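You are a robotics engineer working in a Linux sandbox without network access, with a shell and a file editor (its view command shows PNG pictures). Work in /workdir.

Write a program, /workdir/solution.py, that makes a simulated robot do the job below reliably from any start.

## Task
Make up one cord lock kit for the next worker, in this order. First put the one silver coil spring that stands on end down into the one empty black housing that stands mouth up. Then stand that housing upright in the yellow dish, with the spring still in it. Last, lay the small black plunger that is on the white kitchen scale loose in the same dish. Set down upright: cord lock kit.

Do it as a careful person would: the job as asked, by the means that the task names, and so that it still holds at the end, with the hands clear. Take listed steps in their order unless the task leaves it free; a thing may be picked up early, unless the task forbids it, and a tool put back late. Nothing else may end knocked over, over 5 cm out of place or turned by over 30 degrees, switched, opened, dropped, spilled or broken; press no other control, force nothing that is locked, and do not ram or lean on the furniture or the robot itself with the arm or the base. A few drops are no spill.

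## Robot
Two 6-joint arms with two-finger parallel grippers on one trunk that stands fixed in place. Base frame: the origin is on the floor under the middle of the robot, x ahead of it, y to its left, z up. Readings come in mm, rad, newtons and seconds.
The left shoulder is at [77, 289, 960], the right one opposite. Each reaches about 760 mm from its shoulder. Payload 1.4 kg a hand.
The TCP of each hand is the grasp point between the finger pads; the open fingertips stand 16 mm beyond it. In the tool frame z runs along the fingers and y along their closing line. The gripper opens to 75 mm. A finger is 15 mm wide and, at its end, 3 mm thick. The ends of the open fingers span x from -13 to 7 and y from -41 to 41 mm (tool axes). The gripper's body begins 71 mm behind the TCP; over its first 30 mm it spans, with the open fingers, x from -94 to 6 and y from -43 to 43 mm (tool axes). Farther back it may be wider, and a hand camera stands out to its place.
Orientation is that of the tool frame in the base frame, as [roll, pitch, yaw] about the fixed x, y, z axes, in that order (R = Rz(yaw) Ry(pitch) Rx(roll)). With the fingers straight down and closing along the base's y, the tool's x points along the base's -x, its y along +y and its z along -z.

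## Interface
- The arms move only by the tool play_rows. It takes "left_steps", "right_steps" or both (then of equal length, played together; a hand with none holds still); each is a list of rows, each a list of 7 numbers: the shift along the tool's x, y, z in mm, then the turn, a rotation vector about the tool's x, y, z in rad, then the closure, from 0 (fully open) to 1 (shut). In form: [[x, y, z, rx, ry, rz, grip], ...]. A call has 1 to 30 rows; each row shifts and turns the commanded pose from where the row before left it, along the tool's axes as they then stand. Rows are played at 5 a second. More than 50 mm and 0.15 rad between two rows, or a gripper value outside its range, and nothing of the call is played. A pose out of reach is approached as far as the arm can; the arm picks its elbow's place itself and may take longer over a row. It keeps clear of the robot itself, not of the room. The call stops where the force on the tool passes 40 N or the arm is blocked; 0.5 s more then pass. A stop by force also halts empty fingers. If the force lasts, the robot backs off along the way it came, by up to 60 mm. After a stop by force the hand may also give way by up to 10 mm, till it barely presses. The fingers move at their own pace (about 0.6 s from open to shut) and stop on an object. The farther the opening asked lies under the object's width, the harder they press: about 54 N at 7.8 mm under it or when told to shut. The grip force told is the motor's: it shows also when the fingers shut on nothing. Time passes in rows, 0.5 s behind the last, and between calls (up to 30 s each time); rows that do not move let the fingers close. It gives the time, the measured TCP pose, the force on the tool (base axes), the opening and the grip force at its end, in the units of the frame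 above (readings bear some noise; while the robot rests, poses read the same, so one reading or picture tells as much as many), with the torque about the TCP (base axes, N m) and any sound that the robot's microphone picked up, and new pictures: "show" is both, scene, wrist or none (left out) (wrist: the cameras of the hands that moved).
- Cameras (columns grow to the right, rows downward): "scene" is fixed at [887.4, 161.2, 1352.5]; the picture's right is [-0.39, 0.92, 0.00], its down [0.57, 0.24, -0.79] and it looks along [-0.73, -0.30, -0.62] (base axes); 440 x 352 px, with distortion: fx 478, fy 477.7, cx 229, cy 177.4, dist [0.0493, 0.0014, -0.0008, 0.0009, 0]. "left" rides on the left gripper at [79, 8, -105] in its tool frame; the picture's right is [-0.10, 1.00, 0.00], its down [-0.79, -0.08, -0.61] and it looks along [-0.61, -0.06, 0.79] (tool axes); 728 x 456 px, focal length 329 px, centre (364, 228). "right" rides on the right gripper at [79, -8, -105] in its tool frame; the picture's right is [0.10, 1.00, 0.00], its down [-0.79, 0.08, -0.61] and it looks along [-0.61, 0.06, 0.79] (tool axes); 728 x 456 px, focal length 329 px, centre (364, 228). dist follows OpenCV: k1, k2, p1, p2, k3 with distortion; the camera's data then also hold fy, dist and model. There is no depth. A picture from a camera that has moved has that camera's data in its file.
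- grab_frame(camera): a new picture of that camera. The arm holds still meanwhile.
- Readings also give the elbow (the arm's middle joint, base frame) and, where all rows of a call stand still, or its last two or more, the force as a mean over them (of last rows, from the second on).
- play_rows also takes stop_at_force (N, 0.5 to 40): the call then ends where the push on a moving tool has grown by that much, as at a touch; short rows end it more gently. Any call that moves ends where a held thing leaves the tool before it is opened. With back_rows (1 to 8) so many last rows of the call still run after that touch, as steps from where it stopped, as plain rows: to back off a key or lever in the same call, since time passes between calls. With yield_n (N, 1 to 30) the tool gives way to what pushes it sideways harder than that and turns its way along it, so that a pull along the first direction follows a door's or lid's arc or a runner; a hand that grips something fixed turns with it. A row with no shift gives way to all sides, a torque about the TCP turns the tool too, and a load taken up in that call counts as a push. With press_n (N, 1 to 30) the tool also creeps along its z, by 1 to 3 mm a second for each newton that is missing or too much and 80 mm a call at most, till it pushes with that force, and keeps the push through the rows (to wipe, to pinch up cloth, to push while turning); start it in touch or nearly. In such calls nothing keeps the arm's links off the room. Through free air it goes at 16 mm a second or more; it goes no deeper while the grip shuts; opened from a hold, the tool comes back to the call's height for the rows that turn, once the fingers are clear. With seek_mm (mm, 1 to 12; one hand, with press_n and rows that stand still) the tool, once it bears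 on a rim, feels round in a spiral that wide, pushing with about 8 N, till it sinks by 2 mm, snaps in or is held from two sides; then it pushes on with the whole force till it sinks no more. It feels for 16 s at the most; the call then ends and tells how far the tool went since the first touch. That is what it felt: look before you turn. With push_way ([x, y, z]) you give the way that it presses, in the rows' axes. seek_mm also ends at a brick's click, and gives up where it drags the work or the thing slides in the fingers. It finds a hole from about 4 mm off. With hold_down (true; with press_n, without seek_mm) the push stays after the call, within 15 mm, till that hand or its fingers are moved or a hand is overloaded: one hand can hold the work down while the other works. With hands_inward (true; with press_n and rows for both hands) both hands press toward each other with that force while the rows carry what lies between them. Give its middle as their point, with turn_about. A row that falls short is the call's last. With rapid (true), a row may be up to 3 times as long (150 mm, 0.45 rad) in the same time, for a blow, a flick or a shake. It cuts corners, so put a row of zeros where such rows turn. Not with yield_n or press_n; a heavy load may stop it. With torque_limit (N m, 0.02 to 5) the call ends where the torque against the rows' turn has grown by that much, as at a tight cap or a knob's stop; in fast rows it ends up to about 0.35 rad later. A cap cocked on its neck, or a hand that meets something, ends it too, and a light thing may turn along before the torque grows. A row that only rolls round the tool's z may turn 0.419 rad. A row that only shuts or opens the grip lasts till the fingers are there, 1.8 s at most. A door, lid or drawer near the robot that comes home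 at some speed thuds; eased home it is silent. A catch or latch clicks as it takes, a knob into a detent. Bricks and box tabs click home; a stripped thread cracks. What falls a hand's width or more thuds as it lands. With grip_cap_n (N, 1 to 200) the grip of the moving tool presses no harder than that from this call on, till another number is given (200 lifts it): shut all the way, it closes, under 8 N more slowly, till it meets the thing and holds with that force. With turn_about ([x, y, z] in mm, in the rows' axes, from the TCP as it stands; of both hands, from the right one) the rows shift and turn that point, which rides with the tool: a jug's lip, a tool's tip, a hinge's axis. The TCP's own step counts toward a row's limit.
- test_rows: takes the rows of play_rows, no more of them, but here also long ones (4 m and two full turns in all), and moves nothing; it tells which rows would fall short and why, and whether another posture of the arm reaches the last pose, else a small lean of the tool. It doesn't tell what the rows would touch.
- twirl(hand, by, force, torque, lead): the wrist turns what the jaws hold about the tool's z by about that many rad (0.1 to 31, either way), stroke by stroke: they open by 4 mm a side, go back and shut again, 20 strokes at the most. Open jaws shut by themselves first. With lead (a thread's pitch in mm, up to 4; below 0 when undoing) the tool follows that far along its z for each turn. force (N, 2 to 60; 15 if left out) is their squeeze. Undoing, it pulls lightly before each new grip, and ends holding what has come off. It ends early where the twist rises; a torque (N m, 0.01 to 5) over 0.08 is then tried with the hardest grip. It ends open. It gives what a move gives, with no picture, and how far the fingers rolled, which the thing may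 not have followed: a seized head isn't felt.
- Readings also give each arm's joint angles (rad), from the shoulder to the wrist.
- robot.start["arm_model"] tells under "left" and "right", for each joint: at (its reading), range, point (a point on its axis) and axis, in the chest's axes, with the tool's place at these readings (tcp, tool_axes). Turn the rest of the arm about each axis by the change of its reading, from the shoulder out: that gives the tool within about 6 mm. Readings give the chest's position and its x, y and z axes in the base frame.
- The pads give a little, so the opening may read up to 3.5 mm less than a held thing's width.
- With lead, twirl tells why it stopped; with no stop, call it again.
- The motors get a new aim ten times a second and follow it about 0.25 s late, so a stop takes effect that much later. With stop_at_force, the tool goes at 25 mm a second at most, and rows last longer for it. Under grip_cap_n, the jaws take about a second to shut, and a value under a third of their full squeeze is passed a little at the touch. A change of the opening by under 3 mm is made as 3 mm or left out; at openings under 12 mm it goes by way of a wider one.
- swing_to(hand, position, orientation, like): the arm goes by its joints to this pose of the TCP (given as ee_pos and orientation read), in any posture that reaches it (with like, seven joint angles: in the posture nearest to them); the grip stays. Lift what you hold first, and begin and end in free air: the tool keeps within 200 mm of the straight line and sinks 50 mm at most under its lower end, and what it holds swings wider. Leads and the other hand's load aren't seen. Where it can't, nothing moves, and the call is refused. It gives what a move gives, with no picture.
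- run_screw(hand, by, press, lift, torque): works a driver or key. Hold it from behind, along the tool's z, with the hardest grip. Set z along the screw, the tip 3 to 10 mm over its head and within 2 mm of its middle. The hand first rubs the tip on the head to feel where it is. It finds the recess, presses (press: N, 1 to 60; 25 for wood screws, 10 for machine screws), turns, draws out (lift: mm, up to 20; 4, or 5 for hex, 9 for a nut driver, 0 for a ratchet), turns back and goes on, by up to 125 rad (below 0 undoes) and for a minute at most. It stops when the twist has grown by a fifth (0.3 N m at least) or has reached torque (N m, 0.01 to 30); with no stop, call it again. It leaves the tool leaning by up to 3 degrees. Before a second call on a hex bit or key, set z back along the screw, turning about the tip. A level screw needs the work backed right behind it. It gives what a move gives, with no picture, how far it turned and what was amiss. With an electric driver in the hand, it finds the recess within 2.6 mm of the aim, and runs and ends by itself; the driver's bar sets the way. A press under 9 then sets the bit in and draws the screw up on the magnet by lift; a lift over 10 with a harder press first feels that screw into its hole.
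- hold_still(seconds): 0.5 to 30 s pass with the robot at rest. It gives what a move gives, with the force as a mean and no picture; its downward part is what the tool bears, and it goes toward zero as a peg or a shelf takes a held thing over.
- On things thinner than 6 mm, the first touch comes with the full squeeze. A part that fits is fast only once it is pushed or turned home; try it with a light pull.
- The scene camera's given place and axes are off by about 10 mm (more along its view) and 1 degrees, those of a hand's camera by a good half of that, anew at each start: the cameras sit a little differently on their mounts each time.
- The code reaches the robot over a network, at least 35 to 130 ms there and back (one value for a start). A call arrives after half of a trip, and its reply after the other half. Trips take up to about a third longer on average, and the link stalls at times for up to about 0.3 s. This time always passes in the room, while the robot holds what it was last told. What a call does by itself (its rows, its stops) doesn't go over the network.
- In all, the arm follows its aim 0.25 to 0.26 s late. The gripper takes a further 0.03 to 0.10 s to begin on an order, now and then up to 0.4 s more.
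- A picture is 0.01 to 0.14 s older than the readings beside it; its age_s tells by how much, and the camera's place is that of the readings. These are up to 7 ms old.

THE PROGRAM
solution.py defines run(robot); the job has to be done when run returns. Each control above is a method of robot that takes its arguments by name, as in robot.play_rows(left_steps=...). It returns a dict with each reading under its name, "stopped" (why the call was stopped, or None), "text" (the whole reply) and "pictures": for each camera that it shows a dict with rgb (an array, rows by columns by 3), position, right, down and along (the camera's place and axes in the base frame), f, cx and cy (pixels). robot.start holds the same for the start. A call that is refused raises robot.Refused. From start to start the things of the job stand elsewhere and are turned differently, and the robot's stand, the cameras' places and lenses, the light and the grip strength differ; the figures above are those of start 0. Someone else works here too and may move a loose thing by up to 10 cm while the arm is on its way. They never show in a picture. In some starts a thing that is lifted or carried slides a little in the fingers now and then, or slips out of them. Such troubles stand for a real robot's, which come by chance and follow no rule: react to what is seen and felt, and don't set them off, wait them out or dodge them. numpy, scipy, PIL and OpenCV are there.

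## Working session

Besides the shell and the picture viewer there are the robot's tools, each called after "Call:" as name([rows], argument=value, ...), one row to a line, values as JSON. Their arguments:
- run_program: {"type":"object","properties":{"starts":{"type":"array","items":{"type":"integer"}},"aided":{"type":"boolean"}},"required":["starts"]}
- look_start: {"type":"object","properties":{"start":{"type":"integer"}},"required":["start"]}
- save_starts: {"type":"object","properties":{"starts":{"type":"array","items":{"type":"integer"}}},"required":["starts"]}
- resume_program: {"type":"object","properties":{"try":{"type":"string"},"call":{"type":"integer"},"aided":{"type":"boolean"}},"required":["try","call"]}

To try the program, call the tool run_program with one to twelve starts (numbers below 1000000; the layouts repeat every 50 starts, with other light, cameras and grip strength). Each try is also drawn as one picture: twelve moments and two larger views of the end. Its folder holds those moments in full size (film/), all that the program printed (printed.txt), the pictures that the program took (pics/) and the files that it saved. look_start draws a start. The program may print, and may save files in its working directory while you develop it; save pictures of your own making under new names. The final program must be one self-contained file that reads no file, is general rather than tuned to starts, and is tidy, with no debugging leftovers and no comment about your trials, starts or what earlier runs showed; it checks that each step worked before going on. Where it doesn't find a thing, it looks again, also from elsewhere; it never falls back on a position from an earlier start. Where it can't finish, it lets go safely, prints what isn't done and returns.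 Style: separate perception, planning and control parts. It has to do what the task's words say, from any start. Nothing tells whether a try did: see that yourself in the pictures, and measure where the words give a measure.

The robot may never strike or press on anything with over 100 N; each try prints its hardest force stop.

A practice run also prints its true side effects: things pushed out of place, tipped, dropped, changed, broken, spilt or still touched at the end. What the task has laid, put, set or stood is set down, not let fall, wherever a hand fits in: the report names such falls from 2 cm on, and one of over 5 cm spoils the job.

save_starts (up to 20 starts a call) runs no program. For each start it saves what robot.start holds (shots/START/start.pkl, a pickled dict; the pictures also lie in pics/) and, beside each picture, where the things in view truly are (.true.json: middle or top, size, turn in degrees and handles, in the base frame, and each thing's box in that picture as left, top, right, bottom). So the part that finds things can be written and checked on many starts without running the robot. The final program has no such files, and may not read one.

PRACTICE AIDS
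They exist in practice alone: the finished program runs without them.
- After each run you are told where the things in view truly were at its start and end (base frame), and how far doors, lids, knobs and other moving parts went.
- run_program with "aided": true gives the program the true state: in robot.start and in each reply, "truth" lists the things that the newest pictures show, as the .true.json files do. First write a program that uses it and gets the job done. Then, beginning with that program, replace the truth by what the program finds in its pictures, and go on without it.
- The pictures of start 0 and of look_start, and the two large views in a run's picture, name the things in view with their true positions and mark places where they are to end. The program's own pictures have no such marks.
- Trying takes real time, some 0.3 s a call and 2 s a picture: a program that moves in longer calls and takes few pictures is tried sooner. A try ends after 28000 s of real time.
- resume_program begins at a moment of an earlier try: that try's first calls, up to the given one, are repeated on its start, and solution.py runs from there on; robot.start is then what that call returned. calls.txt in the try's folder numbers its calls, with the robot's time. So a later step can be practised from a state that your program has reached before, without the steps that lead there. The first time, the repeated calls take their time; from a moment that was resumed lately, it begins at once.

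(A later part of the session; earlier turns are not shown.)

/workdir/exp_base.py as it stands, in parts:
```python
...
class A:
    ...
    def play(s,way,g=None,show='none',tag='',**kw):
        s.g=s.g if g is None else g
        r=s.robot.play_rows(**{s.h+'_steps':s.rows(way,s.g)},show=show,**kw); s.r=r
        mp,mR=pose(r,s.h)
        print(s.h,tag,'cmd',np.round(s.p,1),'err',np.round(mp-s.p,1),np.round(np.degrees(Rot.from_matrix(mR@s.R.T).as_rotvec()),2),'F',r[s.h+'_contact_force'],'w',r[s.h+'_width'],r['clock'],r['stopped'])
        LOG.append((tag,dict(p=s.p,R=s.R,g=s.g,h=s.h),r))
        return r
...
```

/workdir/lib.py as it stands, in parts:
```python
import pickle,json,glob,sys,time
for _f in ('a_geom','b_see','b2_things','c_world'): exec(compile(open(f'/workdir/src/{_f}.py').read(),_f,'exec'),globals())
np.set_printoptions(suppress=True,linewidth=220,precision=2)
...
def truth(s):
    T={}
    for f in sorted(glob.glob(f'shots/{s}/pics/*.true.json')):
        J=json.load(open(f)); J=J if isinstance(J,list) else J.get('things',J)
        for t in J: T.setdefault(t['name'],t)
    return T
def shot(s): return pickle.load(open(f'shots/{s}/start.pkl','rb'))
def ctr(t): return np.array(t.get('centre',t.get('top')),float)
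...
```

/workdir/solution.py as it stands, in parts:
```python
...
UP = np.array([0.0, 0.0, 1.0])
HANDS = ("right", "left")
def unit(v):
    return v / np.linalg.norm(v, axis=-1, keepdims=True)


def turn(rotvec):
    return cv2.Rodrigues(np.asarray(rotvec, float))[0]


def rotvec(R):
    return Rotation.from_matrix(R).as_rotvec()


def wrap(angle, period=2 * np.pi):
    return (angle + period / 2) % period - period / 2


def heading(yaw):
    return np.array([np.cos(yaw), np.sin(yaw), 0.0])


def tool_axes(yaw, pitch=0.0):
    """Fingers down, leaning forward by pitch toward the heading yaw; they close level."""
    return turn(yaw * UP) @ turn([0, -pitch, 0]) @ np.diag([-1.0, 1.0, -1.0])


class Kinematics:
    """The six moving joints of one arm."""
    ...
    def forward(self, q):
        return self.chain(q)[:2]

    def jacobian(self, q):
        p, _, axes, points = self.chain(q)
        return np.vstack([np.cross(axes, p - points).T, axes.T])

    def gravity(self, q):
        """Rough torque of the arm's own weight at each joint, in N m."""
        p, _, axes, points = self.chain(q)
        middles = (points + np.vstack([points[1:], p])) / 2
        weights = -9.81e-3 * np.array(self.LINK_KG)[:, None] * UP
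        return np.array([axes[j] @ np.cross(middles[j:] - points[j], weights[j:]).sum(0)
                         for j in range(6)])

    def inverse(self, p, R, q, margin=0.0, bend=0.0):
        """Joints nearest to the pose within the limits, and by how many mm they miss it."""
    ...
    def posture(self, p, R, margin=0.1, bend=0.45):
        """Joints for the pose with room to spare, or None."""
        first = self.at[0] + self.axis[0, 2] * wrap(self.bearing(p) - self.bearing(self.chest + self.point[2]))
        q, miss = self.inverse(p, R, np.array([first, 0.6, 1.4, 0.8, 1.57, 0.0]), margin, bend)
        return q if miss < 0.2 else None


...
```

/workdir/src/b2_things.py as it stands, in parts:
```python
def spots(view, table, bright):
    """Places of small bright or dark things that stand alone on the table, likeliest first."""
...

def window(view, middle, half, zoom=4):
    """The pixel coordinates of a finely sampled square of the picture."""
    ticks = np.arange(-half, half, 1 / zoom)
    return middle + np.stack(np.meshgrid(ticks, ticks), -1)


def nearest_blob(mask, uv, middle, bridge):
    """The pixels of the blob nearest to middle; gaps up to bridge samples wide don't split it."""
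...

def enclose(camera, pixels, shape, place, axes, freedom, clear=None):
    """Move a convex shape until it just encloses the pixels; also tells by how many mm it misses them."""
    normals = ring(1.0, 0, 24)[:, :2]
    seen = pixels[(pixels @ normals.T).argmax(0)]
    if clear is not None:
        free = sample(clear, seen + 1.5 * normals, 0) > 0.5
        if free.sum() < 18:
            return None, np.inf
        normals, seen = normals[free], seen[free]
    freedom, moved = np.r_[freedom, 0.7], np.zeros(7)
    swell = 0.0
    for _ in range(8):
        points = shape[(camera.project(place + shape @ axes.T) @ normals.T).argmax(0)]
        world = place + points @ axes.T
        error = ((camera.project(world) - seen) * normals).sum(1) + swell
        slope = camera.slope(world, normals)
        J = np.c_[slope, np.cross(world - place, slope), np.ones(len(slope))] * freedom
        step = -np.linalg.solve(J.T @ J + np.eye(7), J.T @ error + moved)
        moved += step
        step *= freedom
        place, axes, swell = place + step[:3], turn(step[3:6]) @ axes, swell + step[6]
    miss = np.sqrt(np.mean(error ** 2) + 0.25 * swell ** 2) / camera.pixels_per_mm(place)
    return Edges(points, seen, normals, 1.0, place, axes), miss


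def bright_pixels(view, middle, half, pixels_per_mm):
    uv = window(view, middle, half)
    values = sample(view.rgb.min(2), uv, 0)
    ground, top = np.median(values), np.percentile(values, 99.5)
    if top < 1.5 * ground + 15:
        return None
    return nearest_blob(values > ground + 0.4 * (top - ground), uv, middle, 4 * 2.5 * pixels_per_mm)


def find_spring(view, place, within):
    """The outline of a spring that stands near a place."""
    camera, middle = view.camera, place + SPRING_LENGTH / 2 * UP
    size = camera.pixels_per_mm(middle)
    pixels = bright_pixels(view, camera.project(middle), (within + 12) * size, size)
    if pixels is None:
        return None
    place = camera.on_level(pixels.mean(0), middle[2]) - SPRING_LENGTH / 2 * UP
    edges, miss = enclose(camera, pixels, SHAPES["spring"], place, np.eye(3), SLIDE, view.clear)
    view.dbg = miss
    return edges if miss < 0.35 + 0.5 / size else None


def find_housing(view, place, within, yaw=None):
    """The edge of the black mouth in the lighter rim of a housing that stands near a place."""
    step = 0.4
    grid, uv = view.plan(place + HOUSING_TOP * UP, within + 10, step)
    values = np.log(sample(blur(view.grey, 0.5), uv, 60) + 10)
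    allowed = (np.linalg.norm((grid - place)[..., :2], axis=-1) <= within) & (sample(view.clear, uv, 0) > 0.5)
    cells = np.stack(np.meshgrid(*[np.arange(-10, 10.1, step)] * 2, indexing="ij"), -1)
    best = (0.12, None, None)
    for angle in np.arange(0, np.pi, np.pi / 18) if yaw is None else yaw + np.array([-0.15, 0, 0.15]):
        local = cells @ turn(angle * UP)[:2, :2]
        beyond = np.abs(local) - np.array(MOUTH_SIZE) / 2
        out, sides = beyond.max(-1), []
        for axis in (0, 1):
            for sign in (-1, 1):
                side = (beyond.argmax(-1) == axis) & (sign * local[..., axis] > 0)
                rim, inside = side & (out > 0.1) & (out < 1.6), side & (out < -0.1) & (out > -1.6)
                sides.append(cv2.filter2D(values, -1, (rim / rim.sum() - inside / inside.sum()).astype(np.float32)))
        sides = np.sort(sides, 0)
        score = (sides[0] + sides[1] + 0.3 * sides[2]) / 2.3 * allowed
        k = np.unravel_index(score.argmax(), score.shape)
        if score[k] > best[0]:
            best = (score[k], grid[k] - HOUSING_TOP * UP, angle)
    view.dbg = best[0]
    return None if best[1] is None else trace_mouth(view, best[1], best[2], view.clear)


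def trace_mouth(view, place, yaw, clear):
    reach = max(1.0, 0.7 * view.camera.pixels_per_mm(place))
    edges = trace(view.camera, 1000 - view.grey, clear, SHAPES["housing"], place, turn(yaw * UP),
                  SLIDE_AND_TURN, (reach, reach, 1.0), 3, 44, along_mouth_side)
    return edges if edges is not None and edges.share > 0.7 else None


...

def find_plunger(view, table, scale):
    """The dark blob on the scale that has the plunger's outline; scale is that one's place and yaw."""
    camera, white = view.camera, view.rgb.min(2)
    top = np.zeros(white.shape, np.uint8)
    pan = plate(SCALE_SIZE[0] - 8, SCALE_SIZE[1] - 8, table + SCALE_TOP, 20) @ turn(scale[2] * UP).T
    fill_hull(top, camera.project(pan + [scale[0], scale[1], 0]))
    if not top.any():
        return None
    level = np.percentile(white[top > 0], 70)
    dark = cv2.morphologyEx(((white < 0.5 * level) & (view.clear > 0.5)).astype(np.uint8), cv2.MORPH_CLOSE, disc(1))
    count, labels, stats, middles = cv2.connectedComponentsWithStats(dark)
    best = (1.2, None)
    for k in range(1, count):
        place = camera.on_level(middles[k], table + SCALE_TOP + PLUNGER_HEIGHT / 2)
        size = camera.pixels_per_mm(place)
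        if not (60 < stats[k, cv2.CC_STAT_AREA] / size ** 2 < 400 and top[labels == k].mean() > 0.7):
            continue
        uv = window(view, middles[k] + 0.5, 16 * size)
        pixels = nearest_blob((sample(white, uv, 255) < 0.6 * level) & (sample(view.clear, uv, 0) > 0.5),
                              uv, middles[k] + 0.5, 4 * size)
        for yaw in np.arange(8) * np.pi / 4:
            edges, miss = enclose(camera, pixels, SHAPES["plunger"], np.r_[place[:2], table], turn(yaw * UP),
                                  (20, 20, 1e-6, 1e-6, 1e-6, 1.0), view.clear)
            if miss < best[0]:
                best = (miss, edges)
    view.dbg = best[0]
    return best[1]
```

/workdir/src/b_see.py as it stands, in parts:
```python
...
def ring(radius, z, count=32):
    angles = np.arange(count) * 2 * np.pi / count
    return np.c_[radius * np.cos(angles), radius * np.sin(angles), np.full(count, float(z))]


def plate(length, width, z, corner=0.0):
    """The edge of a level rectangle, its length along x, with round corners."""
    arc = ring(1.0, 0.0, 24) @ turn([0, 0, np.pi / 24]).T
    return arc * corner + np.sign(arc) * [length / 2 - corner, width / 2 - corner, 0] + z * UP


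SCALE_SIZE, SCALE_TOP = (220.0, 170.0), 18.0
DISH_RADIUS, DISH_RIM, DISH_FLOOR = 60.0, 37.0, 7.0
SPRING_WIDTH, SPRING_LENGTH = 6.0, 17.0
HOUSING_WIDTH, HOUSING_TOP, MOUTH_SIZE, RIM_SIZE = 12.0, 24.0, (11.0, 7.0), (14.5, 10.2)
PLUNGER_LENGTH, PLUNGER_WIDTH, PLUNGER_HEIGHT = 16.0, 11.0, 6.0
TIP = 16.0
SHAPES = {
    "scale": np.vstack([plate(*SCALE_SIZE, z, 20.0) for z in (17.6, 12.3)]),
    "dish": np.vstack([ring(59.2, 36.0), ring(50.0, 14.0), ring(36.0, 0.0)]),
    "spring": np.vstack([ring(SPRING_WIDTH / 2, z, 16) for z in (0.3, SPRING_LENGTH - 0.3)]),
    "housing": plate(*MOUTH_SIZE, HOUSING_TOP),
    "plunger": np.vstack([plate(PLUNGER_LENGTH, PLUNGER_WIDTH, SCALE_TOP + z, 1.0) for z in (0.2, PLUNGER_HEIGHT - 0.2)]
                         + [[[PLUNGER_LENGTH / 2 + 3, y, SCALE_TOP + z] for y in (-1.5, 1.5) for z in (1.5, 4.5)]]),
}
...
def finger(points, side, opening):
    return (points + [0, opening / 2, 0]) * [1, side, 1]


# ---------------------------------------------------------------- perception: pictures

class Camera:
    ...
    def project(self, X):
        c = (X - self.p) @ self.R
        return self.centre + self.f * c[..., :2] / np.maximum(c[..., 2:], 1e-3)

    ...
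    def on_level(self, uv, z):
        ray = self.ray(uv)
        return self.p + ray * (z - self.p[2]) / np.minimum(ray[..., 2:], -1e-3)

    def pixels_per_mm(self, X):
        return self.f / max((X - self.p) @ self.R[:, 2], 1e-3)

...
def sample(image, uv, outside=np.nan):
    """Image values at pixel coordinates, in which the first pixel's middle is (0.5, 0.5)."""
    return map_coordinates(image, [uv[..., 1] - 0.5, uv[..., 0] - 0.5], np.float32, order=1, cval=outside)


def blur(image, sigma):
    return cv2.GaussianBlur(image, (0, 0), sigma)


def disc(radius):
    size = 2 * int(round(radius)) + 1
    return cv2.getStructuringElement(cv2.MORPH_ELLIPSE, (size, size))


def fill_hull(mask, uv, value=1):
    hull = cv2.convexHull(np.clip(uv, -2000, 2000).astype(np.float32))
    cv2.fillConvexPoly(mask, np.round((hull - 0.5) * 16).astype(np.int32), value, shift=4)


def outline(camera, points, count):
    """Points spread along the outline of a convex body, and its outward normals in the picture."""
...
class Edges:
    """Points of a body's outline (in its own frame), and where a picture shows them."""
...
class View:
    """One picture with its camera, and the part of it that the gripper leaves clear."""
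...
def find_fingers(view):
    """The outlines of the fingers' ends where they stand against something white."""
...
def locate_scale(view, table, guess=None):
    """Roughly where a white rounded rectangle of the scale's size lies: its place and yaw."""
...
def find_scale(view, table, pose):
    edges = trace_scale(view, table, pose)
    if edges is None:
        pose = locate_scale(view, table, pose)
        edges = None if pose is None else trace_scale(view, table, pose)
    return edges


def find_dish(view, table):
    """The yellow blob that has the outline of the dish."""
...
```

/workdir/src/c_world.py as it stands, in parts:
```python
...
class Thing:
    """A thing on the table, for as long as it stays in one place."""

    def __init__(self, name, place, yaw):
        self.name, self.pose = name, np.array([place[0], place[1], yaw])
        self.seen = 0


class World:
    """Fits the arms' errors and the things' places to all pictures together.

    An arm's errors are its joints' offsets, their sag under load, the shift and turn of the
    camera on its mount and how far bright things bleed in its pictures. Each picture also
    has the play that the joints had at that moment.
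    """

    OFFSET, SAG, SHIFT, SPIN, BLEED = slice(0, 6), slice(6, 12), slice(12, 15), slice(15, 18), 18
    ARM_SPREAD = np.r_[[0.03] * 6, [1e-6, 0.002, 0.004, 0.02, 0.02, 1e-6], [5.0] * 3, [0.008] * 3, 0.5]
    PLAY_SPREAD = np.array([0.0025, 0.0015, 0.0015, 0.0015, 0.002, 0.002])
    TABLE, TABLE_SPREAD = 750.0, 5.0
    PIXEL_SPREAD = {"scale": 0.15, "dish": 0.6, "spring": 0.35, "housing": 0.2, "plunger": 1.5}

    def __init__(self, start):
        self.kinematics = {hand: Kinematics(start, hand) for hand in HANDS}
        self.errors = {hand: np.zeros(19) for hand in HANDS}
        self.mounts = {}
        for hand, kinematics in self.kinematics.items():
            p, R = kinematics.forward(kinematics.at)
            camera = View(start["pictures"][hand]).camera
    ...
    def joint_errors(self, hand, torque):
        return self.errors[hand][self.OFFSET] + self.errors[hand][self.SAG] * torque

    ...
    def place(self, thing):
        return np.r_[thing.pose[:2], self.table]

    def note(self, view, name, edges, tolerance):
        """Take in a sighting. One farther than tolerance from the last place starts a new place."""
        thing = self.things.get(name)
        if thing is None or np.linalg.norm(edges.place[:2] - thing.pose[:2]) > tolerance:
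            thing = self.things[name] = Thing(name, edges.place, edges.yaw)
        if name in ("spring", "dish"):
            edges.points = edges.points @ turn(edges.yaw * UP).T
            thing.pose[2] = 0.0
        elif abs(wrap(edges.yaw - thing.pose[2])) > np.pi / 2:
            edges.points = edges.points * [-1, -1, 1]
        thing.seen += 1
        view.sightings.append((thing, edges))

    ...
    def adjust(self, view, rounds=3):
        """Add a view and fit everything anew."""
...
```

```bash
cd /workdir && python - <<'E'
s=open('src/b2_things.py').read()
a=s.index('def find_plunger')
s=s[:a]+'''def find_plunger(view, table, scale):
    """The dark blob on the scale that has the plunger's outline; scale is that one's place and yaw."""
    camera, white = view.camera, view.rgb.min(2)
    middle, axes = np.r_[scale[:2], table + SCALE_TOP], turn(scale[2] * UP)
    pan = np.zeros(white.shape, np.uint8)
    fill_hull(pan, camera.project(middle + plate(SCALE_SIZE[0] - 8, SCALE_SIZE[1] - 8, 0, 20) @ axes.T))
    if not pan.any():
        return None
    dark = ((white < 0.55 * np.percentile(white[pan > 0], 70)) & (view.clear > 0.5)).astype(np.uint8)
    count, labels, stats, middles = cv2.connectedComponentsWithStats(cv2.morphologyEx(dark, cv2.MORPH_CLOSE, disc(1)))
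    best = (1.0, None)
    for k in range(1, count):
        place = camera.on_level(middles[k], middle[2] + PLUNGER_HEIGHT / 2)
        area = stats[k, cv2.CC_STAT_AREA] / camera.pixels_per_mm(place) ** 2
        from_key = np.linalg.norm(np.abs((place - middle) @ axes)[:2] - SCALE_KEY)
        if 40 < area < 450 and from_key > 20 and pan[labels == k].mean() > 0.7:
            best = min(best, outline_plunger(view, place - PLUNGER_HEIGHT / 2 * UP), key=lambda fit: fit[0])
    view.dbg = best[0]
    return best[1]


def outline_plunger(view, place):
    """By how many mm a plunger lying near a place misses the sharp edges there, and its outline."""
    camera = view.camera
    middle, size = camera.project(place + PLUNGER_HEIGHT / 2 * UP), camera.pixels_per_mm(place)
    uv = window(middle, 16 * size)
    smooth = blur(view.grey, 0.7)
    steepness = sample(np.hypot(cv2.Sobel(smooth, -1, 1, 0), cv2.Sobel(smooth, -1, 0, 1)) * view.clear, uv, 0)
    pixels = nearest_blob(steepness > 0.5 * np.percentile(steepness, 99.5), uv, middle, 8 * size)
    if pixels is None:
        return np.inf, None
    fits = (enclose(camera, pixels, SHAPES["plunger"], place, turn(yaw * UP), (20, 20, 1e-6, 1e-6, 1e-6, 1.0),
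                    view.clear, 1.2) for yaw in np.arange(8) * np.pi / 4)
    return min(fits, key=lambda fit: fit[0])
'''
s=s.replace("def window(view, middle","def window(middle").replace("window(view, middle, half)","window(middle, half)")
s=s.replace('''freedom, clear=None):
    """Move a convex shape until it just encloses the pixels; also tells by how many mm it misses them."""''','''freedom, clear=None, halo=0.0):
    """Move a convex shape until it just encloses the pixels: by how many mm it misses, and its outline."""''')
s=s.replace("return None, np.inf","return np.inf, None").replace("    swell = 0.0\n","    swell = halo\n").replace("0.25 * swell ** 2","0.25 * (swell - halo) ** 2").replace("return Edges(points, seen, normals, 1.0, place, axes), miss","return miss, Edges(points, seen, normals, 1.0, place, axes)").replace("edges, miss = enclose","miss, edges = enclose")
s=s.replace("0.35 + 0.5 / size","0.6 + 0.5 / size")
s+='''

def find_held_spring(view, place, axes):
    """The outline of the spring between the fingers; its foot's place and axes are in the tool frame."""
    camera, middle = view.tool_camera, place + axes[:, 2] * SPRING_LENGTH / 2
    size = camera.pixels_per_mm(middle)
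    pixels = bright_pixels(view, camera.project(middle), 16 * size, size)
    if pixels is None:
        return None
    miss, edges = enclose(camera, pixels, SHAPES["spring"], place, axes, (0.7, 3, 2, 0.02, 0.08, 1e-6))
    view.dbg = miss
    return edges if miss < 0.8 else None
'''
open('src/b2_things.py','w').write(s)
s=open('src/b_see.py').read()
s=s.replace('''np.vstack([plate(PLUNGER_LENGTH, PLUNGER_WIDTH, SCALE_TOP + z, 1.0) for z in (0.2, PLUNGER_HEIGHT - 0.2)]
                         + [[[PLUNGER_LENGTH / 2 + 3, y, SCALE_TOP + z] for y in (-1.5, 1.5) for z in (1.5, 4.5)]]),''','''np.vstack([plate(PLUNGER_LENGTH, PLUNGER_WIDTH, z, 1.0) for z in (0.2, PLUNGER_HEIGHT - 0.2)]
                         + [[[PLUNGER_LENGTH / 2 + 3, y, z] for y in (-1.5, 1.5) for z in (1.5, 4.5)]]),''')
s=s.replace("SCALE_SIZE, SCALE_TOP = (220.0, 170.0), 18.0","SCALE_SIZE, SCALE_TOP, SCALE_KEY = (220.0, 170.0), 18.0, (86.0, 55.0)").replace("    view.dbg = best\n","")
open('src/b_see.py','w').write(s)
s=open('src/c_world.py').read()
s=s.replace('''    """A thing on the table, for as long as it stays in one place."""

    def __init__(self, name, place, yaw):
        self.name, self.pose = name, np.array([place[0], place[1], yaw])''','''    """A thing for as long as it stays in one place; level is its foot's height over the table."""

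    def __init__(self, name, place, yaw=0.0, level=0.0):
        self.name, self.pose, self.level = name, np.array([place[0], place[1], yaw]), level''')
s=s.replace("np.r_[thing.pose[:2], self.table]","np.r_[thing.pose[:2], self.table + thing.level]")
s=s.replace('''        if thing is None or np.linalg.norm(edges.place[:2] - thing.pose[:2]) > tolerance:
            thing = self.things[name] = Thing(name, edges.place, edges.yaw)''','''        if (thing is None or not thing.seen or np.linalg.norm(edges.place[:2] - thing.pose[:2]) > tolerance
                or name not in ("spring", "dish") and abs(wrap(edges.yaw - thing.pose[2], np.pi)) > 0.25):
            thing = self.things[name] = Thing(name, edges.place, edges.yaw, level)''').replace("edges, tolerance):","edges, tolerance, level=0.0):")
s=s.replace('"scale": 0.15, "dish": 0.6','"scale": 0.25, "dish": 1.0').replace("[0.0025, 0.0015, 0.0015, 0.0015, 0.002, 0.002]","[0.0025, 0.001, 0.001, 0.0015, 0.002, 0.002]").replace("750.0, 5.0","750.0, 3.0")
open('src/c_world.py','w').write(s)
E
cat > src/d_plan.py <<'E'


# ---------------------------------------------------------------- planning

class Trouble(Exception):
    """A step that could not be done."""


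CAMERA = np.array([79.0, 0.0, -105.0])
SPRING_GRIP = np.array([0.5, 0.0, 12.0]), 14.5
HOUSING_GRIP = np.array([0.0, 0.0, 9.0]), 16.0
PITCHES = np.radians(np.arange(0, 51, 4))


def box(x, y, z):
    return np.array(np.meshgrid(x, y, z)).reshape(3, -1).T


def hand_points(opening):
    """Points on the fingers, the gripper's body and the camera, in the tool frame."""
    depths = np.array([16, 11, 6, 1, -4, -12, -20, -32, -45, -68])
    thick = np.interp(-depths, [-16, 4, 45, 68], [3, 6.5, 27, 31])
    back = np.interp(-depths, [-16, 4, 68], [-5, -23, -70])
    one = np.vstack([np.c_[6 + (back - 6) * k, thick * j, depths] for k, j in ((0, 0), (0, 1), (0.5, 0.8), (1, 0), (1, 0.5))])
    return np.vstack([finger(one, -1, opening), finger(one, 1, opening),
                      box([6, -44, -94], [-43, 0, 43], [-71, -101]), CAMERA + box([-12, 12], [-22, 0, 22], [-14, 8])])


def clearance(world, points, names):
    """How near the points come to these things, in mm."""
    nearest = 100.0
    for thing in (world.things[name] for name in names if name in world.things):
        x, y, z = ((points - world.place(thing)) @ turn(thing.pose[2] * UP)).T
        if thing.name == "dish":
            radius = np.hypot(x, y)
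            inner = ((z - DISH_FLOOR) * 23 - (radius - 32) * 30) / np.hypot(23, 30)
            gap = np.where((radius < 55) & (z < DISH_RIM), inner,
                           np.hypot(np.maximum(np.abs(radius - 57.5) - 2.5, 0), np.maximum(z - DISH_RIM, 0)))
        else:
            half, top = {"scale": (np.array(SCALE_SIZE) / 2, SCALE_TOP), "spring": ((3, 3), SPRING_LENGTH),
                         "housing": ((9.5, 6), HOUSING_TOP), "plunger": ((10, 6), PLUNGER_HEIGHT)}[thing.name]
            gap = np.linalg.norm(np.maximum([np.abs(x) - half[0], np.abs(y) - half[1], z - top], 0), axis=0)
        nearest = min(nearest, gap.min())
    return nearest


class Grasp:
    """A hand's hold on a thing: a point of the tool lies at some height over the thing's foot."""

    def __init__(self, hand, grip, yaw, pitch, opening):
        self.hand, (self.point, self.height) = hand, grip
        self.yaw, self.pitch, self.opening = yaw, pitch, opening

    def pose(self, foot, yaw=None):
        R = tool_axes(self.yaw if yaw is None else yaw, self.pitch)
        return foot + self.height * UP - R @ self.point, R

    def room(self, world, foot, names, yaw=None, opening=None):
        """The hand's clearance from these things with the held one's foot at a place."""
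        p, R = self.pose(foot, yaw)
        return clearance(world, p + hand_points(opening or self.opening) @ R.T, names)

    def reaches(self, world, foot, yaw=None, lift=40.0):
        p, R = self.pose(foot, yaw)
        return all(world.kinematics[self.hand].posture(p + z * UP, R) is not None for z in (lift, 0.0))


def plunger_grip(pitch):
    """The hold that keeps the fingertips' lowest corner just over the surface."""
    return np.array([0.5 + 4 * np.sin(pitch), 0.0, 13.5]), 0.8 + 2.5 * np.cos(pitch) + (5.5 - 4 * np.sin(pitch)) * np.sin(pitch)


def facing(yaw, bearing):
    """The two headings along an axis, the one nearer to the bearing first."""
    near = bearing + wrap(yaw - bearing, np.pi)
    return near, near - np.sign(near - bearing) * np.pi


def nearest_hand(world, *places):
    return min(HANDS, key=lambda hand: max(world.kinematics[hand].distance(p) for p in places))


def look_pose(world, hand, target, distance, swing=0.0, pitch=0.0, roll=0.0, lead=0.0):
    """A pose from which the camera sees target about that far beyond the fingertips.

    With lead (rad) the target shows that far clear of the fingers.
    """
    kinematics = world.kinematics[hand]
    sight = turn([0, lead, 0]) @ unit(np.array([6.0, 0, TIP]) - CAMERA)
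    for more in np.radians(np.arange(0, 46, 4)):
        for farther in (0, 40, 80):
            for yaw in kinematics.bearing(target) + swing * np.array([1, 0.5]):
                R = tool_axes(yaw, pitch + more) @ turn([roll, 0, 0])
                p = target - R @ (CAMERA + sight * (141 + distance + farther))
                low = (p + hand_points(75) @ R.T)[:, 2].min()
                if pitch + more < 0.8 and low > world.table + 50 and kinematics.posture(p, R) is not None:
                    return p, R
    return None


def plan_spring(world, hand):
    """A hold on the spring that also reaches the housing along its mouth."""
    spring, housing = world.things["spring"], world.things["housing"]
    kinematics, foot, mouth = world.kinematics[hand], world.place(spring), world.place(housing) + HOUSING_TOP * UP
    for pitch in PITCHES[:9]:
        grasps = [Grasp(hand, SPRING_GRIP, kinematics.bearing(foot) + swing, pitch, 17.0)
                  for swing in np.radians([0, 25, -25, 50, -50, 75, -75, 100, -100])]
        if not any(grasps[0].reaches(world, mouth, yaw) for yaw in facing(housing.pose[2], kinematics.bearing(mouth))):
            continue
        grasps = [grasp for grasp in grasps if grasp.reaches(world, foot)]
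        if grasps:
            return max(grasps, key=lambda grasp: min(grasp.room(world, foot, ("housing", "scale", "dish")), 8))
    raise Trouble("the spring and the housing are out of reach")


def plan_housing(world):
    """A hold on the housing with which it can stand in the dish, its spot there and the heading."""
    housing, dish = world.things["housing"], world.place(world.things["dish"]) + DISH_FLOOR * UP
    foot = world.place(housing)
    for pitch in PITCHES:
        for hand in sorted(HANDS, key=lambda hand: world.kinematics[hand].distance(dish)):
            kinematics = world.kinematics[hand]
            bearing = kinematics.bearing(dish)
            spot = turn(bearing * UP) @ [-4 - 12 * np.sin(pitch), -14.0, 0]
            for yaw in facing(housing.pose[2], kinematics.bearing(foot)):
                grasp = Grasp(hand, HOUSING_GRIP, yaw, pitch, 25.0)
                if (grasp.reaches(world, dish + spot, bearing) and grasp.reaches(world, foot, lift=50)
                        and grasp.room(world, foot, ("scale", "dish")) > 4):
                    return grasp, spot, bearing
    raise Trouble("no hand reaches both the housing and the dish")


def plunger_spot(world, grasp):
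    """The spot in the dish and the heading at which a held plunger is laid farthest from all, or None."""
    dish = world.place(world.things["dish"]) + DISH_FLOOR * UP
    bearing, options = world.kinematics[grasp.hand].bearing(dish), []
    for spot in np.vstack([ring(22.0, 0, 16), ring(14.0, 0, 8)]):
        for yaw in bearing + np.radians([0, 20, -20]):
            body = dish + spot + plate(22, PLUNGER_WIDTH, 0) @ turn(yaw * UP).T
            room = min(grasp.room(world, dish + spot, ("housing",), yaw, 17.0) - 3,
                       grasp.room(world, dish + spot + 2 * UP, ("dish",), yaw, 17.0) + 2,
                       clearance(world, body, ("housing",)) - 4)
            options.append((room - abs(yaw - bearing), spot, yaw))
    for room, spot, yaw in sorted(options, key=lambda option: -option[0]):
        if room > 3 and grasp.reaches(world, dish + spot, yaw):
            return spot, yaw
    return None


def plan_plunger(world):
    """A hold on the plunger, across its width, with which it can be laid in the dish."""
    plunger, dish = world.things["plunger"], world.place(world.things["dish"]) + DISH_FLOOR * UP
    foot = world.place(plunger)
    for pitch in PITCHES:
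        for hand in sorted(HANDS, key=lambda hand: world.kinematics[hand].distance(dish)):
            kinematics = world.kinematics[hand]
            bearing = kinematics.bearing(dish)
            for yaw in facing(plunger.pose[2], kinematics.bearing(foot)):
                grasp = Grasp(hand, plunger_grip(pitch), yaw, pitch, 23.0)
                if (grasp.reaches(world, dish - 10 * heading(bearing), bearing) and grasp.reaches(world, foot)
                        and grasp.room(world, foot, ("dish", "housing")) > 4 and plunger_spot(world, grasp)):
                    return grasp
    raise Trouble("no hand reaches both the plunger and the dish")
E
cat > src/e_arm.py <<'E'


# ---------------------------------------------------------------- control: one arm

class Arm:
    """Moves a hand to true poses, making up for the calibrated errors and the joints' friction."""

    FRICTION = np.array([0.003, 0.009, 0.008, 0.006, 0.006, 0.006])
    FINEST = np.array([0.0015, 0.0008, 0.001, 0.002, 0.004, 0.004])

    def __init__(self, robot, hand, world):
        self.robot, self.hand, self.world = robot, hand, world
        self.kinematics = world.kinematics[hand]
        self.read(robot.start)
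        self.aim = self.joints.copy()
        self.way, self.play, self.friction = np.zeros(6), np.zeros(6), self.FRICTION.copy()
        self.closure = 0.0

    def read(self, reply):
        self.reply, self.opening = reply, reply[self.hand + "_width"]
        R = Rotation.from_euler("xyz", reply[self.hand + "_orientation"]).as_matrix()
        near = np.array(reply[self.hand + "_joint angles"])[Kinematics.JOINTS]
        self.joints = self.kinematics.inverse(np.array(reply[self.hand + "_ee_pos"], float), R, near, -0.1, -0.1)[0]

    def error(self, joints):
        return self.world.joint_errors(self.hand, self.kinematics.gravity(joints)) + self.play

    def pose(self):
        return self.kinematics.forward(self.joints + self.error(self.joints))

    def look(self):
        self.read(self.robot.grab_frame(camera=self.hand))
        view = self.world.view(self.hand, self.reply)
        self.joints, self.play = view.joints, view.play
        return view

    def move(self, p, R, pace=35.0):
        """Go straight to a pose, by pace mm a row."""
        start, axes = self.pose()
        spin = rotvec(axes.T @ R)
        count = int(np.ceil(max(np.linalg.norm(p - start) / pace, np.linalg.norm(spin) / 0.11, 1)))
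        q, path = self.joints, []
        for share in np.arange(1, count + 1) / count:
            true, miss = self.kinematics.inverse(start + share * (p - start), axes @ turn(share * spin),
                                                 q + self.error(q), 0.08, 0.22)
            q = true - self.error(true)
            path.append(q)
        if miss > 5:
            raise Trouble(f"the {self.hand} hand can't reach {np.round(p)}")
        self.follow(path)

    def shift(self, by, pace=35.0):
        p, R = self.pose()
        self.move(p + by, R, pace)

    def sidestep(self, by):
        """Move the fingertips along their closing line with the last joint alone, which is the finest."""
        R = self.kinematics.forward(self.joints)[1]
        self.follow([self.joints + np.eye(6)[5] * by / (self.kinematics.jacobian(self.joints)[:3, 5] @ R[:, 1])])

    def follow(self, path):
        """Play a path of joint readings. Each joint's aim leads it by its friction."""
        before, way, last = self.joints, self.way, self.joints
        lag = self.aim - self.joints
        droop, aims = lag - way * self.friction, []
        for q in path:
            moves = np.abs(q - last) > self.FINEST
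            way = np.where(moves, np.sign(q - last), way)
            last = np.where(moves, q, last)
            aims.append(last + droop + way * self.friction)
        self.send(aims)
        turned = (way * self.way < 0) & (way * (self.joints - before) > 0.003) & (np.abs(last - before) < 0.15)
        felt = np.clip(way * (self.aim - self.joints - lag) / 2, 0.3 * self.FRICTION, 2.5 * self.FRICTION)
        self.friction = np.where(turned, 0.6 * self.friction + 0.4 * 0.85 * felt, self.friction)
        self.way = way
        dbg("  mv", self.hand[0], len(path), "want", (last - before) * 1e3, "miss", (self.joints - last) * 1e3, "lag", (self.aim - self.joints) * 1e3)  #DBG

    def send(self, aims, **options):
        rows = []
        for aim in aims:
            parts = 1 + int(np.abs(self.row(self.aim, aim) / [28, 28, 28, 0.085, 0.085, 0.085]).max())
            stops = np.linspace(self.aim, aim, parts + 1)
            rows += [self.row(a, b) for a, b in zip(stops, stops[1:])]
            self.aim = aim
        rows = [[*map(float, row), self.closure] for row in rows + [np.zeros(6)]]
        for first in range(0, len(rows), 30):
            self.read(self.robot.play_rows(**{self.hand + "_steps": rows[first:first + 30]}, **options))
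            if self.reply["stopped"] or "out of reach" in self.reply["text"]:
                self.aim, self.way = self.joints.copy(), np.zeros(6)
                raise Trouble(f"the {self.hand} arm was stopped: {self.reply['stopped'] or 'out of reach'}")

    def row(self, start, end):
        (p, R), (to, axes) = self.kinematics.forward(start), self.kinematics.forward(end)
        return np.r_[R.T @ (to - p), rotvec(R.T @ axes)]

    def open(self, opening):
        self.closure = 1 - opening / 75
        self.send([self.aim])

    def grip(self, force):
        self.closure = 1.0
        self.send([self.aim] * 2, grip_cap_n=force)

    def rise(self, height):
        """Go straight up till the fingertips are that high over the table."""
        p, R = self.pose()
        missing = self.world.table + height - (p + TIP * R[:, 2])[2]
        if missing > 3:
            self.shift(missing * UP)

    def travel(self, p, R, height=70.0):
        """Go to a pose, passing at least that high over the table."""
        self.rise(height)
        lack = self.world.table + height - (p + TIP * R[:, 2])[2]
        if lack > 3:
            self.move(p + lack * UP, R)
        self.move(p, R)

    def park(self):
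        side = np.sign(self.kinematics.shoulder[1])
        self.travel(np.r_[self.kinematics.shoulder[:2] + [220, side * 90], self.world.table + 240], tool_axes(side * 0.3))
E
cat > src/f_job.py <<'E'


# ---------------------------------------------------------------- control: the job

class Job:
    CALIBRATION_VIEWS = ((190, 0, 12, 0), (150, -45, 0, 0), (110, -45, 20, 10), (100, 0, 5, -12), (150, 45, 0, 0),
                         (110, 40, 20, 0), (150, 0, 30, 12), (120, -20, 8, 0), (120, 20, 15, -8), (170, -30, 5, 8))

    def __init__(self, robot):
        self.robot, self.world = robot, World(robot.start)
        self.arms = {hand: Arm(robot, hand, self.world) for hand in HANDS}
        self.active, self.calibrated = None, set()
        self.leads = {"spring": [], "housing": []}

    def place(self, name):
        return self.world.place(self.world.things[name])

    def use(self, hand):
        """That arm, calibrated, with the other one out of its way."""
        if self.active not in (None, hand):
            self.arms[self.active].park()
        self.active = hand
        if hand not in self.calibrated:
            self.calibrate(self.arms[hand])
        return self.arms[hand]

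    def survey(self):
        world = self.world
        scene = View(self.robot.start["pictures"]["scene"])
        views = [scene] + [world.view(hand, self.robot.start) for hand in HANDS]
        for name in self.leads:
            self.leads[name] = [spot for view in views for spot in spots(view, world.table, name == "spring")]
        scale, dish = locate_scale(scene, world.table), find_dish(scene, world.table)
        world.things["scale"] = Thing("scale", scale, scale[2])
        world.things["dish"] = Thing("dish", dish.place)
        for hand in ("left", "right"):
            self.arms[hand].park()

    def calibrate(self, arm):
        """Look at the scale from several poses, with the fingers standing out against it."""
        world, good, fingers = self.world, 0, [0, 0]
        for k, (distance, *angles) in enumerate(self.CALIBRATION_VIEWS):
            pose = look_pose(world, arm.hand, self.place("scale") + SCALE_TOP * UP, distance, *np.radians(angles))
            if pose is None:
                continue
            arm.closure = 1 - (50, 34, 60)[k % 3] / 75
            arm.travel(*pose)
            view = arm.look()
            view.finger_edges = find_fingers(view)
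            for edges in view.finger_edges:
                fingers[int(edges.points[0, 1] > 0)] += 1
            edges = find_scale(view, world.table, world.things["scale"].pose)
            if edges is not None:
                world.note(view, "scale", edges, 20 if good > 1 else 80)
                good += 1
            world.adjust(view, 4)
            dbg("cal", arm.hand, k, good, fingers, world.things["scale"].pose, world.table)  #DBG
            if good >= 7 and min(fingers) >= 3:
                break
        if good < 3 or min(fingers) < 1:
            raise Trouble(f"the {arm.hand} hand's camera could not be calibrated")
        self.calibrated.add(arm.hand)

    def sight(self, arm, name, within=10.0, view=None):
        """Take a picture and find a thing near where it was; tells whether it was found."""
        world, view = self.world, view or arm.look()
        thing = world.things.get(name)
        if name == "plunger":
            edges = find_scale(view, world.table, world.things["scale"].pose)
            if edges is not None:
                world.note(view, "scale", edges, 15)
            edges = find_plunger(view, world.table, world.things["scale"].pose)
        elif name == "dish":
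            edges = find_dish(view, world.table)
        else:
            edges = (find_spring if name == "spring" else find_housing)(view, world.place(thing), within)
        if edges is not None:
            dbg("see", name, edges.place - (edges.place if thing is None else world.place(thing)), round(np.degrees(edges.yaw)), getattr(view, "dbg", 0))  #DBG
            world.note(view, name, edges, 15 if name == "dish" else 8, SCALE_TOP if name == "plunger" else thing.level)
        else: dbg("see", name, "NOT FOUND", getattr(view, "dbg", 0))  #DBG
        world.adjust(view)
        self.view = view
        return edges is not None

    def inspect(self, arm, name, within, views=((60, 0), (40, 0.5), (40, -0.5))):
        """Look at a thing from near; tells whether it is there."""
        arm.closure = 1 - 40 / 75
        found = 0
        for k, (distance, swing) in enumerate(views):
            pose = look_pose(self.world, arm.hand, self.place(name) + 20 * UP, distance, swing, lead=0.15)
            if pose is None:
                continue
            arm.travel(*pose)
            found += self.sight(arm, name, 10 if found else within)
            if k == 1 and not found:
                break
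        return found >= 2

    def find(self, name):
        """Find the spring or the housing, following the likeliest leads first."""
        tried = []
        for score, place in sorted(self.leads[name], key=lambda lead: -lead[0]):
            hand = nearest_hand(self.world, place)
            if self.world.kinematics[hand].distance(place) > 640 or any(np.linalg.norm(place - p) < 25 for p in tried):
                continue
            tried.append(place)
            self.world.things[name] = Thing(name, place)
            if self.active and self.world.kinematics[self.active].distance(place) < 580:
                hand = self.active
            if self.inspect(self.use(hand), name, 45):
                return
        raise Trouble(f"the {name} was not found")

    def take(self, name, grasp, force):
        """Close in on a thing from above, looking as the hand comes down, and grip it."""
        arm = self.use(grasp.hand)
        arm.closure = 1 - grasp.opening / 75
        p, R = grasp.pose(self.place(name))
        arm.travel(p + 40 * UP, R, 55)
        for height in (24, 12, 5, 0):
            self.sight(arm, name)
            p, R = grasp.pose(self.place(name))
            arm.move(p + height * UP, R, 8)
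        for _ in range(6):
            self.sight(arm, name)
            (p, _), (here, R) = grasp.pose(self.place(name)), arm.pose()
            across, miss = (p - here) @ R[:, 1], p - here - R[:, 1] * ((p - here) @ R[:, 1])
            dbg("take", name, "miss", miss, "across", across)  #DBG
            if abs(miss[2]) > 1.0 or np.linalg.norm(miss[:2]) > 1.8:
                arm.shift(miss)
            elif abs(across) > 0.5:
                arm.sidestep(across)
            else:
                break
        p, R = arm.pose()
        foot = R.T @ (self.place(name) - p)
        arm.grip(force)
        dbg("gripped", name, arm.opening, arm.reply[arm.hand + "_finger_force"], foot)  #DBG
        del self.world.things[name]
        return arm, foot * [1, 0, 1], R.T

    def lower(self, arm, foot, place, R, over=4.0):
        """Bring a held thing's foot down on a place, till the hand bears on it."""
        for height in (14, 6):
            arm.move(place + height * UP - R @ foot, R, 6)
        held_back = 0.0
        for _ in range(14):
            p, axes = arm.pose()
            arm.shift(-2 * UP)
            now, axes = arm.pose()
            held_back = max(0.0, held_back + 2 - (p - now)[2] - 0.3)
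            height = (now + axes @ foot - place)[2]
            dbg("lower", height, "back", held_back, arm.reply[arm.hand + "_contact_force"], "xy", (now + axes @ foot - place)[:2])  #DBG
            arm.look(); tru(arm)  #DBG
            if height < -over or held_back > 3.5 and height < 4:
                break

    def spring_into_housing(self):
        world = self.world
        self.find("housing")
        self.find("spring")
        hand = nearest_hand(world, self.place("spring"), self.place("housing"))
        if hand != self.active:
            self.inspect(self.use(hand), "housing", 20)
            self.inspect(self.use(hand), "spring", 20)
        grasp = plan_spring(world, hand)
        arm, foot, axes = self.take("spring", grasp, 7)
        arm.shift(38 * UP, 10)
        tru(arm)  #DBG
        edges = find_held_spring(arm.look(), foot, axes)
        if edges is None:
            raise Trouble("the spring is not in the hand")
        dbg("held", foot, edges.place, np.degrees(rotvec(edges.axes @ axes.T)))  #DBG
        foot, axes = edges.place, edges.axes
        mouth = self.place("housing") + HOUSING_TOP * UP
        yaw = next(yaw for yaw in facing(world.things["housing"].pose[2], arm.kinematics.bearing(mouth))
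                   if grasp.reaches(world, mouth, yaw))
        R = tool_axes(yaw, grasp.pitch)
        dbg("insert: off radial", np.degrees(yaw - arm.kinematics.bearing(mouth)), "pitch", np.degrees(grasp.pitch))  #DBG
        arm.move(mouth + 30 * UP - R @ foot, R, 20)
        self.sight(arm, "housing")
        for height in (18, 10, 5):
            arm.move(self.place("housing") + (HOUSING_TOP + height) * UP - R @ foot, R, 6)
            self.aim_spring(arm, foot, axes)
        for _ in range(30):
            along, across, height = self.aim_spring(arm, foot, axes)
            ahead = unit(arm.pose()[1][:, 0] * [1, 1, 0])
            if height < -7.5:
                break
            if abs(across) > 0.2 and height > 0:
                arm.sidestep(across)
            else:
                arm.shift(-2 * UP + (along * ahead if abs(along) > 1 and height > 2 else 0))
        arm.open(14)
        arm.look(); tru(arm)  #DBG
        arm.shift(25 * UP, 8)
        self.sight(arm, "housing")
        tru(arm)  #DBG

    def aim_spring(self, arm, foot, axes):
        """The mouth's offset from under the spring, along and across, and the spring's height over it."""
        world, view = self.world, arm.look()
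        housing = world.things["housing"]
        mask = np.zeros(view.grey.shape, np.uint8)
        fill_hull(mask, view.tool_camera.project(foot + SHAPES["spring"] @ axes.T))
        clear = view.clear * (1 - cv2.dilate(mask, disc(3)))
        edges = trace_mouth(view, world.place(housing), housing.pose[2], clear)
        held = find_held_spring(view, foot, axes)
        dbg("  mouth", None if edges is None else (edges.place - world.place(housing), len(edges.points), edges.share), "held", None if held is None else held.place - foot, view.dbg)  #DBG
        if edges is not None:
            world.note(view, "housing", edges, 8)
        world.adjust(view)
        p, R = arm.pose()
        miss = self.place("housing") + HOUSING_TOP * UP - p - R @ foot
        out = miss @ unit(R[:, 0] * [1, 1, 0]), miss @ unit(R[:, 1] * [1, 1, 0]), -miss[2]
        dbg("aim", np.array(out)); tru(arm)  #DBG
        return out

    def housing_into_dish(self):
        world = self.world
        self.inspect(self.use(plan_housing(world)[0].hand), "dish", 0, ((130, 0), (90, 0.3)))
        grasp, spot, yaw = plan_housing(world)
        dbg("housing plan", grasp.hand, np.degrees([grasp.yaw, grasp.pitch, yaw]))  #DBG
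        self.inspect(self.use(grasp.hand), "housing", 20)
        arm, foot, axes = self.take("housing", grasp, 12)
        arm.shift(48 * UP, 12)
        arm.look(); tru(arm)  #DBG
        R = tool_axes(yaw, grasp.pitch)
        arm.move(self.place("dish") + spot + 48 * UP - R @ foot, R, 22)
        self.sight(arm, "dish")
        target = self.place("dish") + spot + DISH_FLOOR * UP
        self.lower(arm, foot, target, R)
        arm.open(24)
        arm.look(); tru(arm)  #DBG
        arm.shift(45 * UP, 8)
        world.things["housing"] = Thing("housing", target, yaw, DISH_FLOOR)
        self.inspect(arm, "housing", 12)
        tru(arm)  #DBG

    def plunger_into_dish(self):
        world = self.world
        arm = self.use(self.active)
        arm.travel(*look_pose(world, arm.hand, self.place("scale") + SCALE_TOP * UP, 120, lead=0.3))
        self.sight(arm, "plunger")
        grasp = plan_plunger(world)
        dbg("plunger plan", grasp.hand, np.degrees([grasp.yaw, grasp.pitch]))  #DBG
        if grasp.hand != arm.hand:
            self.inspect(self.use(grasp.hand), "housing", 15)
        self.inspect(self.use(grasp.hand), "plunger", 20)
        arm, foot, axes = self.take("plunger", grasp, 12)
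        arm.shift(30 * UP, 10)
        arm.look(); tru(arm)  #DBG
        spot, yaw = plunger_spot(world, grasp)
        R = tool_axes(yaw, grasp.pitch)
        arm.move(self.place("dish") + spot + 48 * UP - R @ foot, R, 22)
        self.sight(arm, "housing")
        self.lower(arm, foot, self.place("dish") + spot + DISH_FLOOR * UP, R, 0.0)
        arm.open(17)
        arm.look(); tru(arm)  #DBG
        arm.shift(45 * UP, 8)
        self.inspect(arm, "housing", 12, ((60, 0),))
        tru(arm)  #DBG


def run(robot):
    job = Job(robot)
    try:
        job.survey()
        job.spring_into_housing()
        job.housing_into_dish()
        job.plunger_into_dish()
    except Trouble as trouble:
        print("Not done:", trouble)
    job.arms[job.active].park()
E
cat > dev_tail.py <<'E'


import pickle, traceback
np.set_printoptions(suppress=True, linewidth=250, precision=1, floatmode="fixed", legacy="1.25")
_LINES, _REC = [], []
def dbg(*a):
    _LINES.append("[%d] " % len(_REC) + " ".join("%.2f" % x if isinstance(x, float) else str(x) for x in a))
def tru(arm):
    T = {t["name"]: t for t in arm.reply.get("truth", [])}
    out = []
    for n, k in (("coil spring", "S"), ("cord lock housing with spring", "H"), ("cord lock plunger", "P")):
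        if n in T: out.append("%s%s y%s t%s" % (k, np.array(T[n].get("centre", T[n].get("top"))), T[n].get("yaw"), T[n].get("tilt")))
    if out: dbg("    truth", *out)
class _Rec:
    def __init__(s, robot):
        s.robot, s.start, s.Refused = robot, robot.start, robot.Refused
    def __getattr__(s, name):
        def call(**kw):
            r = getattr(s.robot, name)(**kw)
            c = dict(r); c["pictures"] = {k: dict(p, rgb=cv2.imencode(".png", p["rgb"])[1]) for k, p in (r.get("pictures") or {}).items()}
            _REC.append((name, kw, c))
            return r
        return call
_main = run
def run(robot):
    try:
        _main(_Rec(robot))
    except Exception:
        print(traceback.format_exc()[-900:])
    open("dbg.txt", "w").write("\n".join(_LINES) + "\n")
    pickle.dump((robot.start, _REC), open("rec.pkl", "wb"))
E
cat > build.py <<'E'
import sys,re
src=''.join(open(f'/workdir/src/{f}.py').read() for f in ('a_geom','b_see','b2_things','c_world','d_plan','e_arm','f_job'))
if 'final' in sys.argv: src=''.join(l for l in src.splitlines(True) if '#DBG' not in l and 'view.dbg' not in l)
else: src+=open('/workdir/dev_tail.py').read()
open('/workdir/solution.py','w').write(src)
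E
python build.py; sed -i "s/'c_world')/'c_world','d_plan')/" lib.py
cat > t9.py <<'E'
exec(open('lib.py').read())
for s in range(35):
    S=shot(s);T=truth(s);W=World(S);t0=time.time()
    sc=T['kitchen scale'];syaw=np.radians(sc['yaw']-90)
    W.things={'scale':Thing('scale',ctr(sc),syaw),'dish':Thing('dish',ctr(T['yellow dish'])),'spring':Thing('spring',ctr(T['coil spring']))}
    h=T['cord lock housing with spring'];W.things['housing']=Thing('housing',ctr(h),np.radians(h['yaw']))
    W.things['plunger']=Thing('plunger',ctr(sc)+turn(syaw*UP)@[-34,-30,0],syaw,18)
    out='%2d'%s
    try:
        hand=nearest_hand(W,W.place(W.things['spring']),W.place(W.things['housing']));g=plan_spring(W,hand)
        out+=' S %s p%2.0f room %3.0f'%(hand[0],np.degrees(g.pitch),g.room(W,W.place(W.things['spring']),('housing','scale','dish')))
        g,spot,yaw=plan_housing(W);d=W.place(W.things['dish'])+spot+7*UP
        out+=' | H %s p%2.0f off %4.0f room %3.0f %3.0f'%(g.hand[0],np.degrees(g.pitch),np.degrees(g.yaw-W.kinematics[g.hand].bearing(ctr(h))),g.room(W,W.place(W.things['housing']),('scale','dish')),g.room(W,d,('scale','dish'),yaw))
        W.things['housing']=Thing('housing',d,yaw,7)
        g=plan_plunger(W);sp,y=plunger_spot(W,g)
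        out+=' | P %s p%2.0f off %4.0f sep %.0f'%(g.hand[0],np.degrees(g.pitch),np.degrees(g.yaw-W.kinematics[g.hand].bearing(W.place(W.things['plunger']))),np.linalg.norm(sp-spot))
    except Trouble as e: out+=' '+str(e)
    print(out,'%.1fs'%(time.time()-t0))
E
python t9.py
```

```text
 0 S r p 0 room  19 | H r p 4 off  -46 room   7   6 | P r p20 off  -48 sep 34 0.3s
 1 S r p 0 room  65 | H r p12 off   30 room  53   5 | P r p28 off  -41 sep 31 0.7s
 2 S l p 0 room 100 | H l p32 off   66 room  70   4 | P l p32 off   10 sep 32 0.9s
 3 S r p 0 room  42 | H r p36 off   23 room  66   4 | P r p36 off  -40 sep 28 0.7s
 4 S r p 0 room  54 | H l p28 off  -12 room  54   4 | P l p24 off   22 sep 31 0.8s
 5 S r p 0 room  68 | H l p24 off   -9 room  60   5 | P l p24 off   11 sep 31 0.8s
 6 S r p 0 room  71 | H r p40 off  -54 room 100   4 | P r p44 off  -52 sep 28 0.9s
 7 S r p 0 room  49 | H l p44 off  -78 room  47   3 | P l p48 off   20 sep 28 0.9s
 8 S r p 0 room  65 | H r p40 off   46 room 100   4 | P r p44 off  -41 sep 32 0.8s
 9 S r p 0 room  36 no hand reaches both the housing and the dish 0.4s
10 S r p 4 room  93 | H r p 8 off   62 room   9   6 | P l p24 off   21 sep 35 0.7s
11 S l p20 room 100 | H l p32 off  -59 room  14   4 | P l p32 off   17 sep 29 0.9s
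12 S r p 0 room  28 | H r p12 off  -70 room  45   5 | P r p16 off  -47 sep 37 0.7s
13 S r p 0 room   9 | H r p 0 off   -4 room  45   6 | P r p 0 off  -51 sep 31 0.1s
14 S r p 0 room  77 no hand reaches both the housing and the dish 0.4s
15 S l p 0 room  31 | H r p16 off  -18 room  53   5 | P r p24 off   59 sep 35 0.9s
16 the spring and the housing are out of reach 0.1s
17 S r p 0 room  11 no hand reaches both the housing and the dish 0.4s
18 S r p 0 room  62 | H r p24 off   43 room  95   5 | P r p24 off  -54 sep 31 0.9s
19 S r p 0 room 100 | H r p36 off  -49 room  12   4 | P r p36 off  -41 sep 29 0.7s
20 S r p 0 room  40 | H r p28 off  -55 room  67   4 | P r p28 off  -49 sep 31 0.9s
21 S r p 0 room  25 | H r p32 off  -67 room  83   4 | P r p32 off  -48 sep 30 0.7s
22 S r p 0 room  67 | H r p40 off  -58 room  85   4 | P r p44 off  -37 sep 27 0.8s
23 S r p 4 room  72 | H l p12 off  -80 room  30   5 | P l p12 off   21 sep 29 0.8s
24 S r p 0 room  48 | H r p32 off   33 room 100   4 | P r p32 off  -49 sep 30 0.7s
25 S r p 0 room   9 | H r p12 off  -31 room  39   5 | P r p12 off  -51 sep 37 1.0s
26 S r p 0 room  56 | H r p16 off   15 room 100   5 | P r p12 off  -51 sep 31 0.7s
27 S r p 8 room  85 | H r p40 off   44 room  47   4 | P r p48 off  -35 sep 31 0.9s
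28 S l p 0 room  87 | H r p16 off   16 room  11   5 | P l p16 off   21 sep 37 0.6s
29 S r p 0 room 100 | H r p32 off  -84 room  40   4 | P r p32 off  -49 sep 30 0.7s
30 S l p 0 room  72 | H l p24 off  -67 room  31   5 | P l p24 off   17 sep 29 1.2s
31 S r p 0 room  30 | H l p44 off  -26 room  34   3 | P l p48 off   32 sep 27 0.9s
32 S r p 0 room  62 | H r p 0 off   25 room  21   6 | P r p20 off  -43 sep 33 0.5s
33 S r p 0 room  43 | H r p 0 off   32 room  85   6 | P r p16 off  -54 sep 33 0.4s
34 S r p 0 room  49 | H r p32 off   48 room 100   4 | P r p28 off  -47 sep 29 0.8s
```

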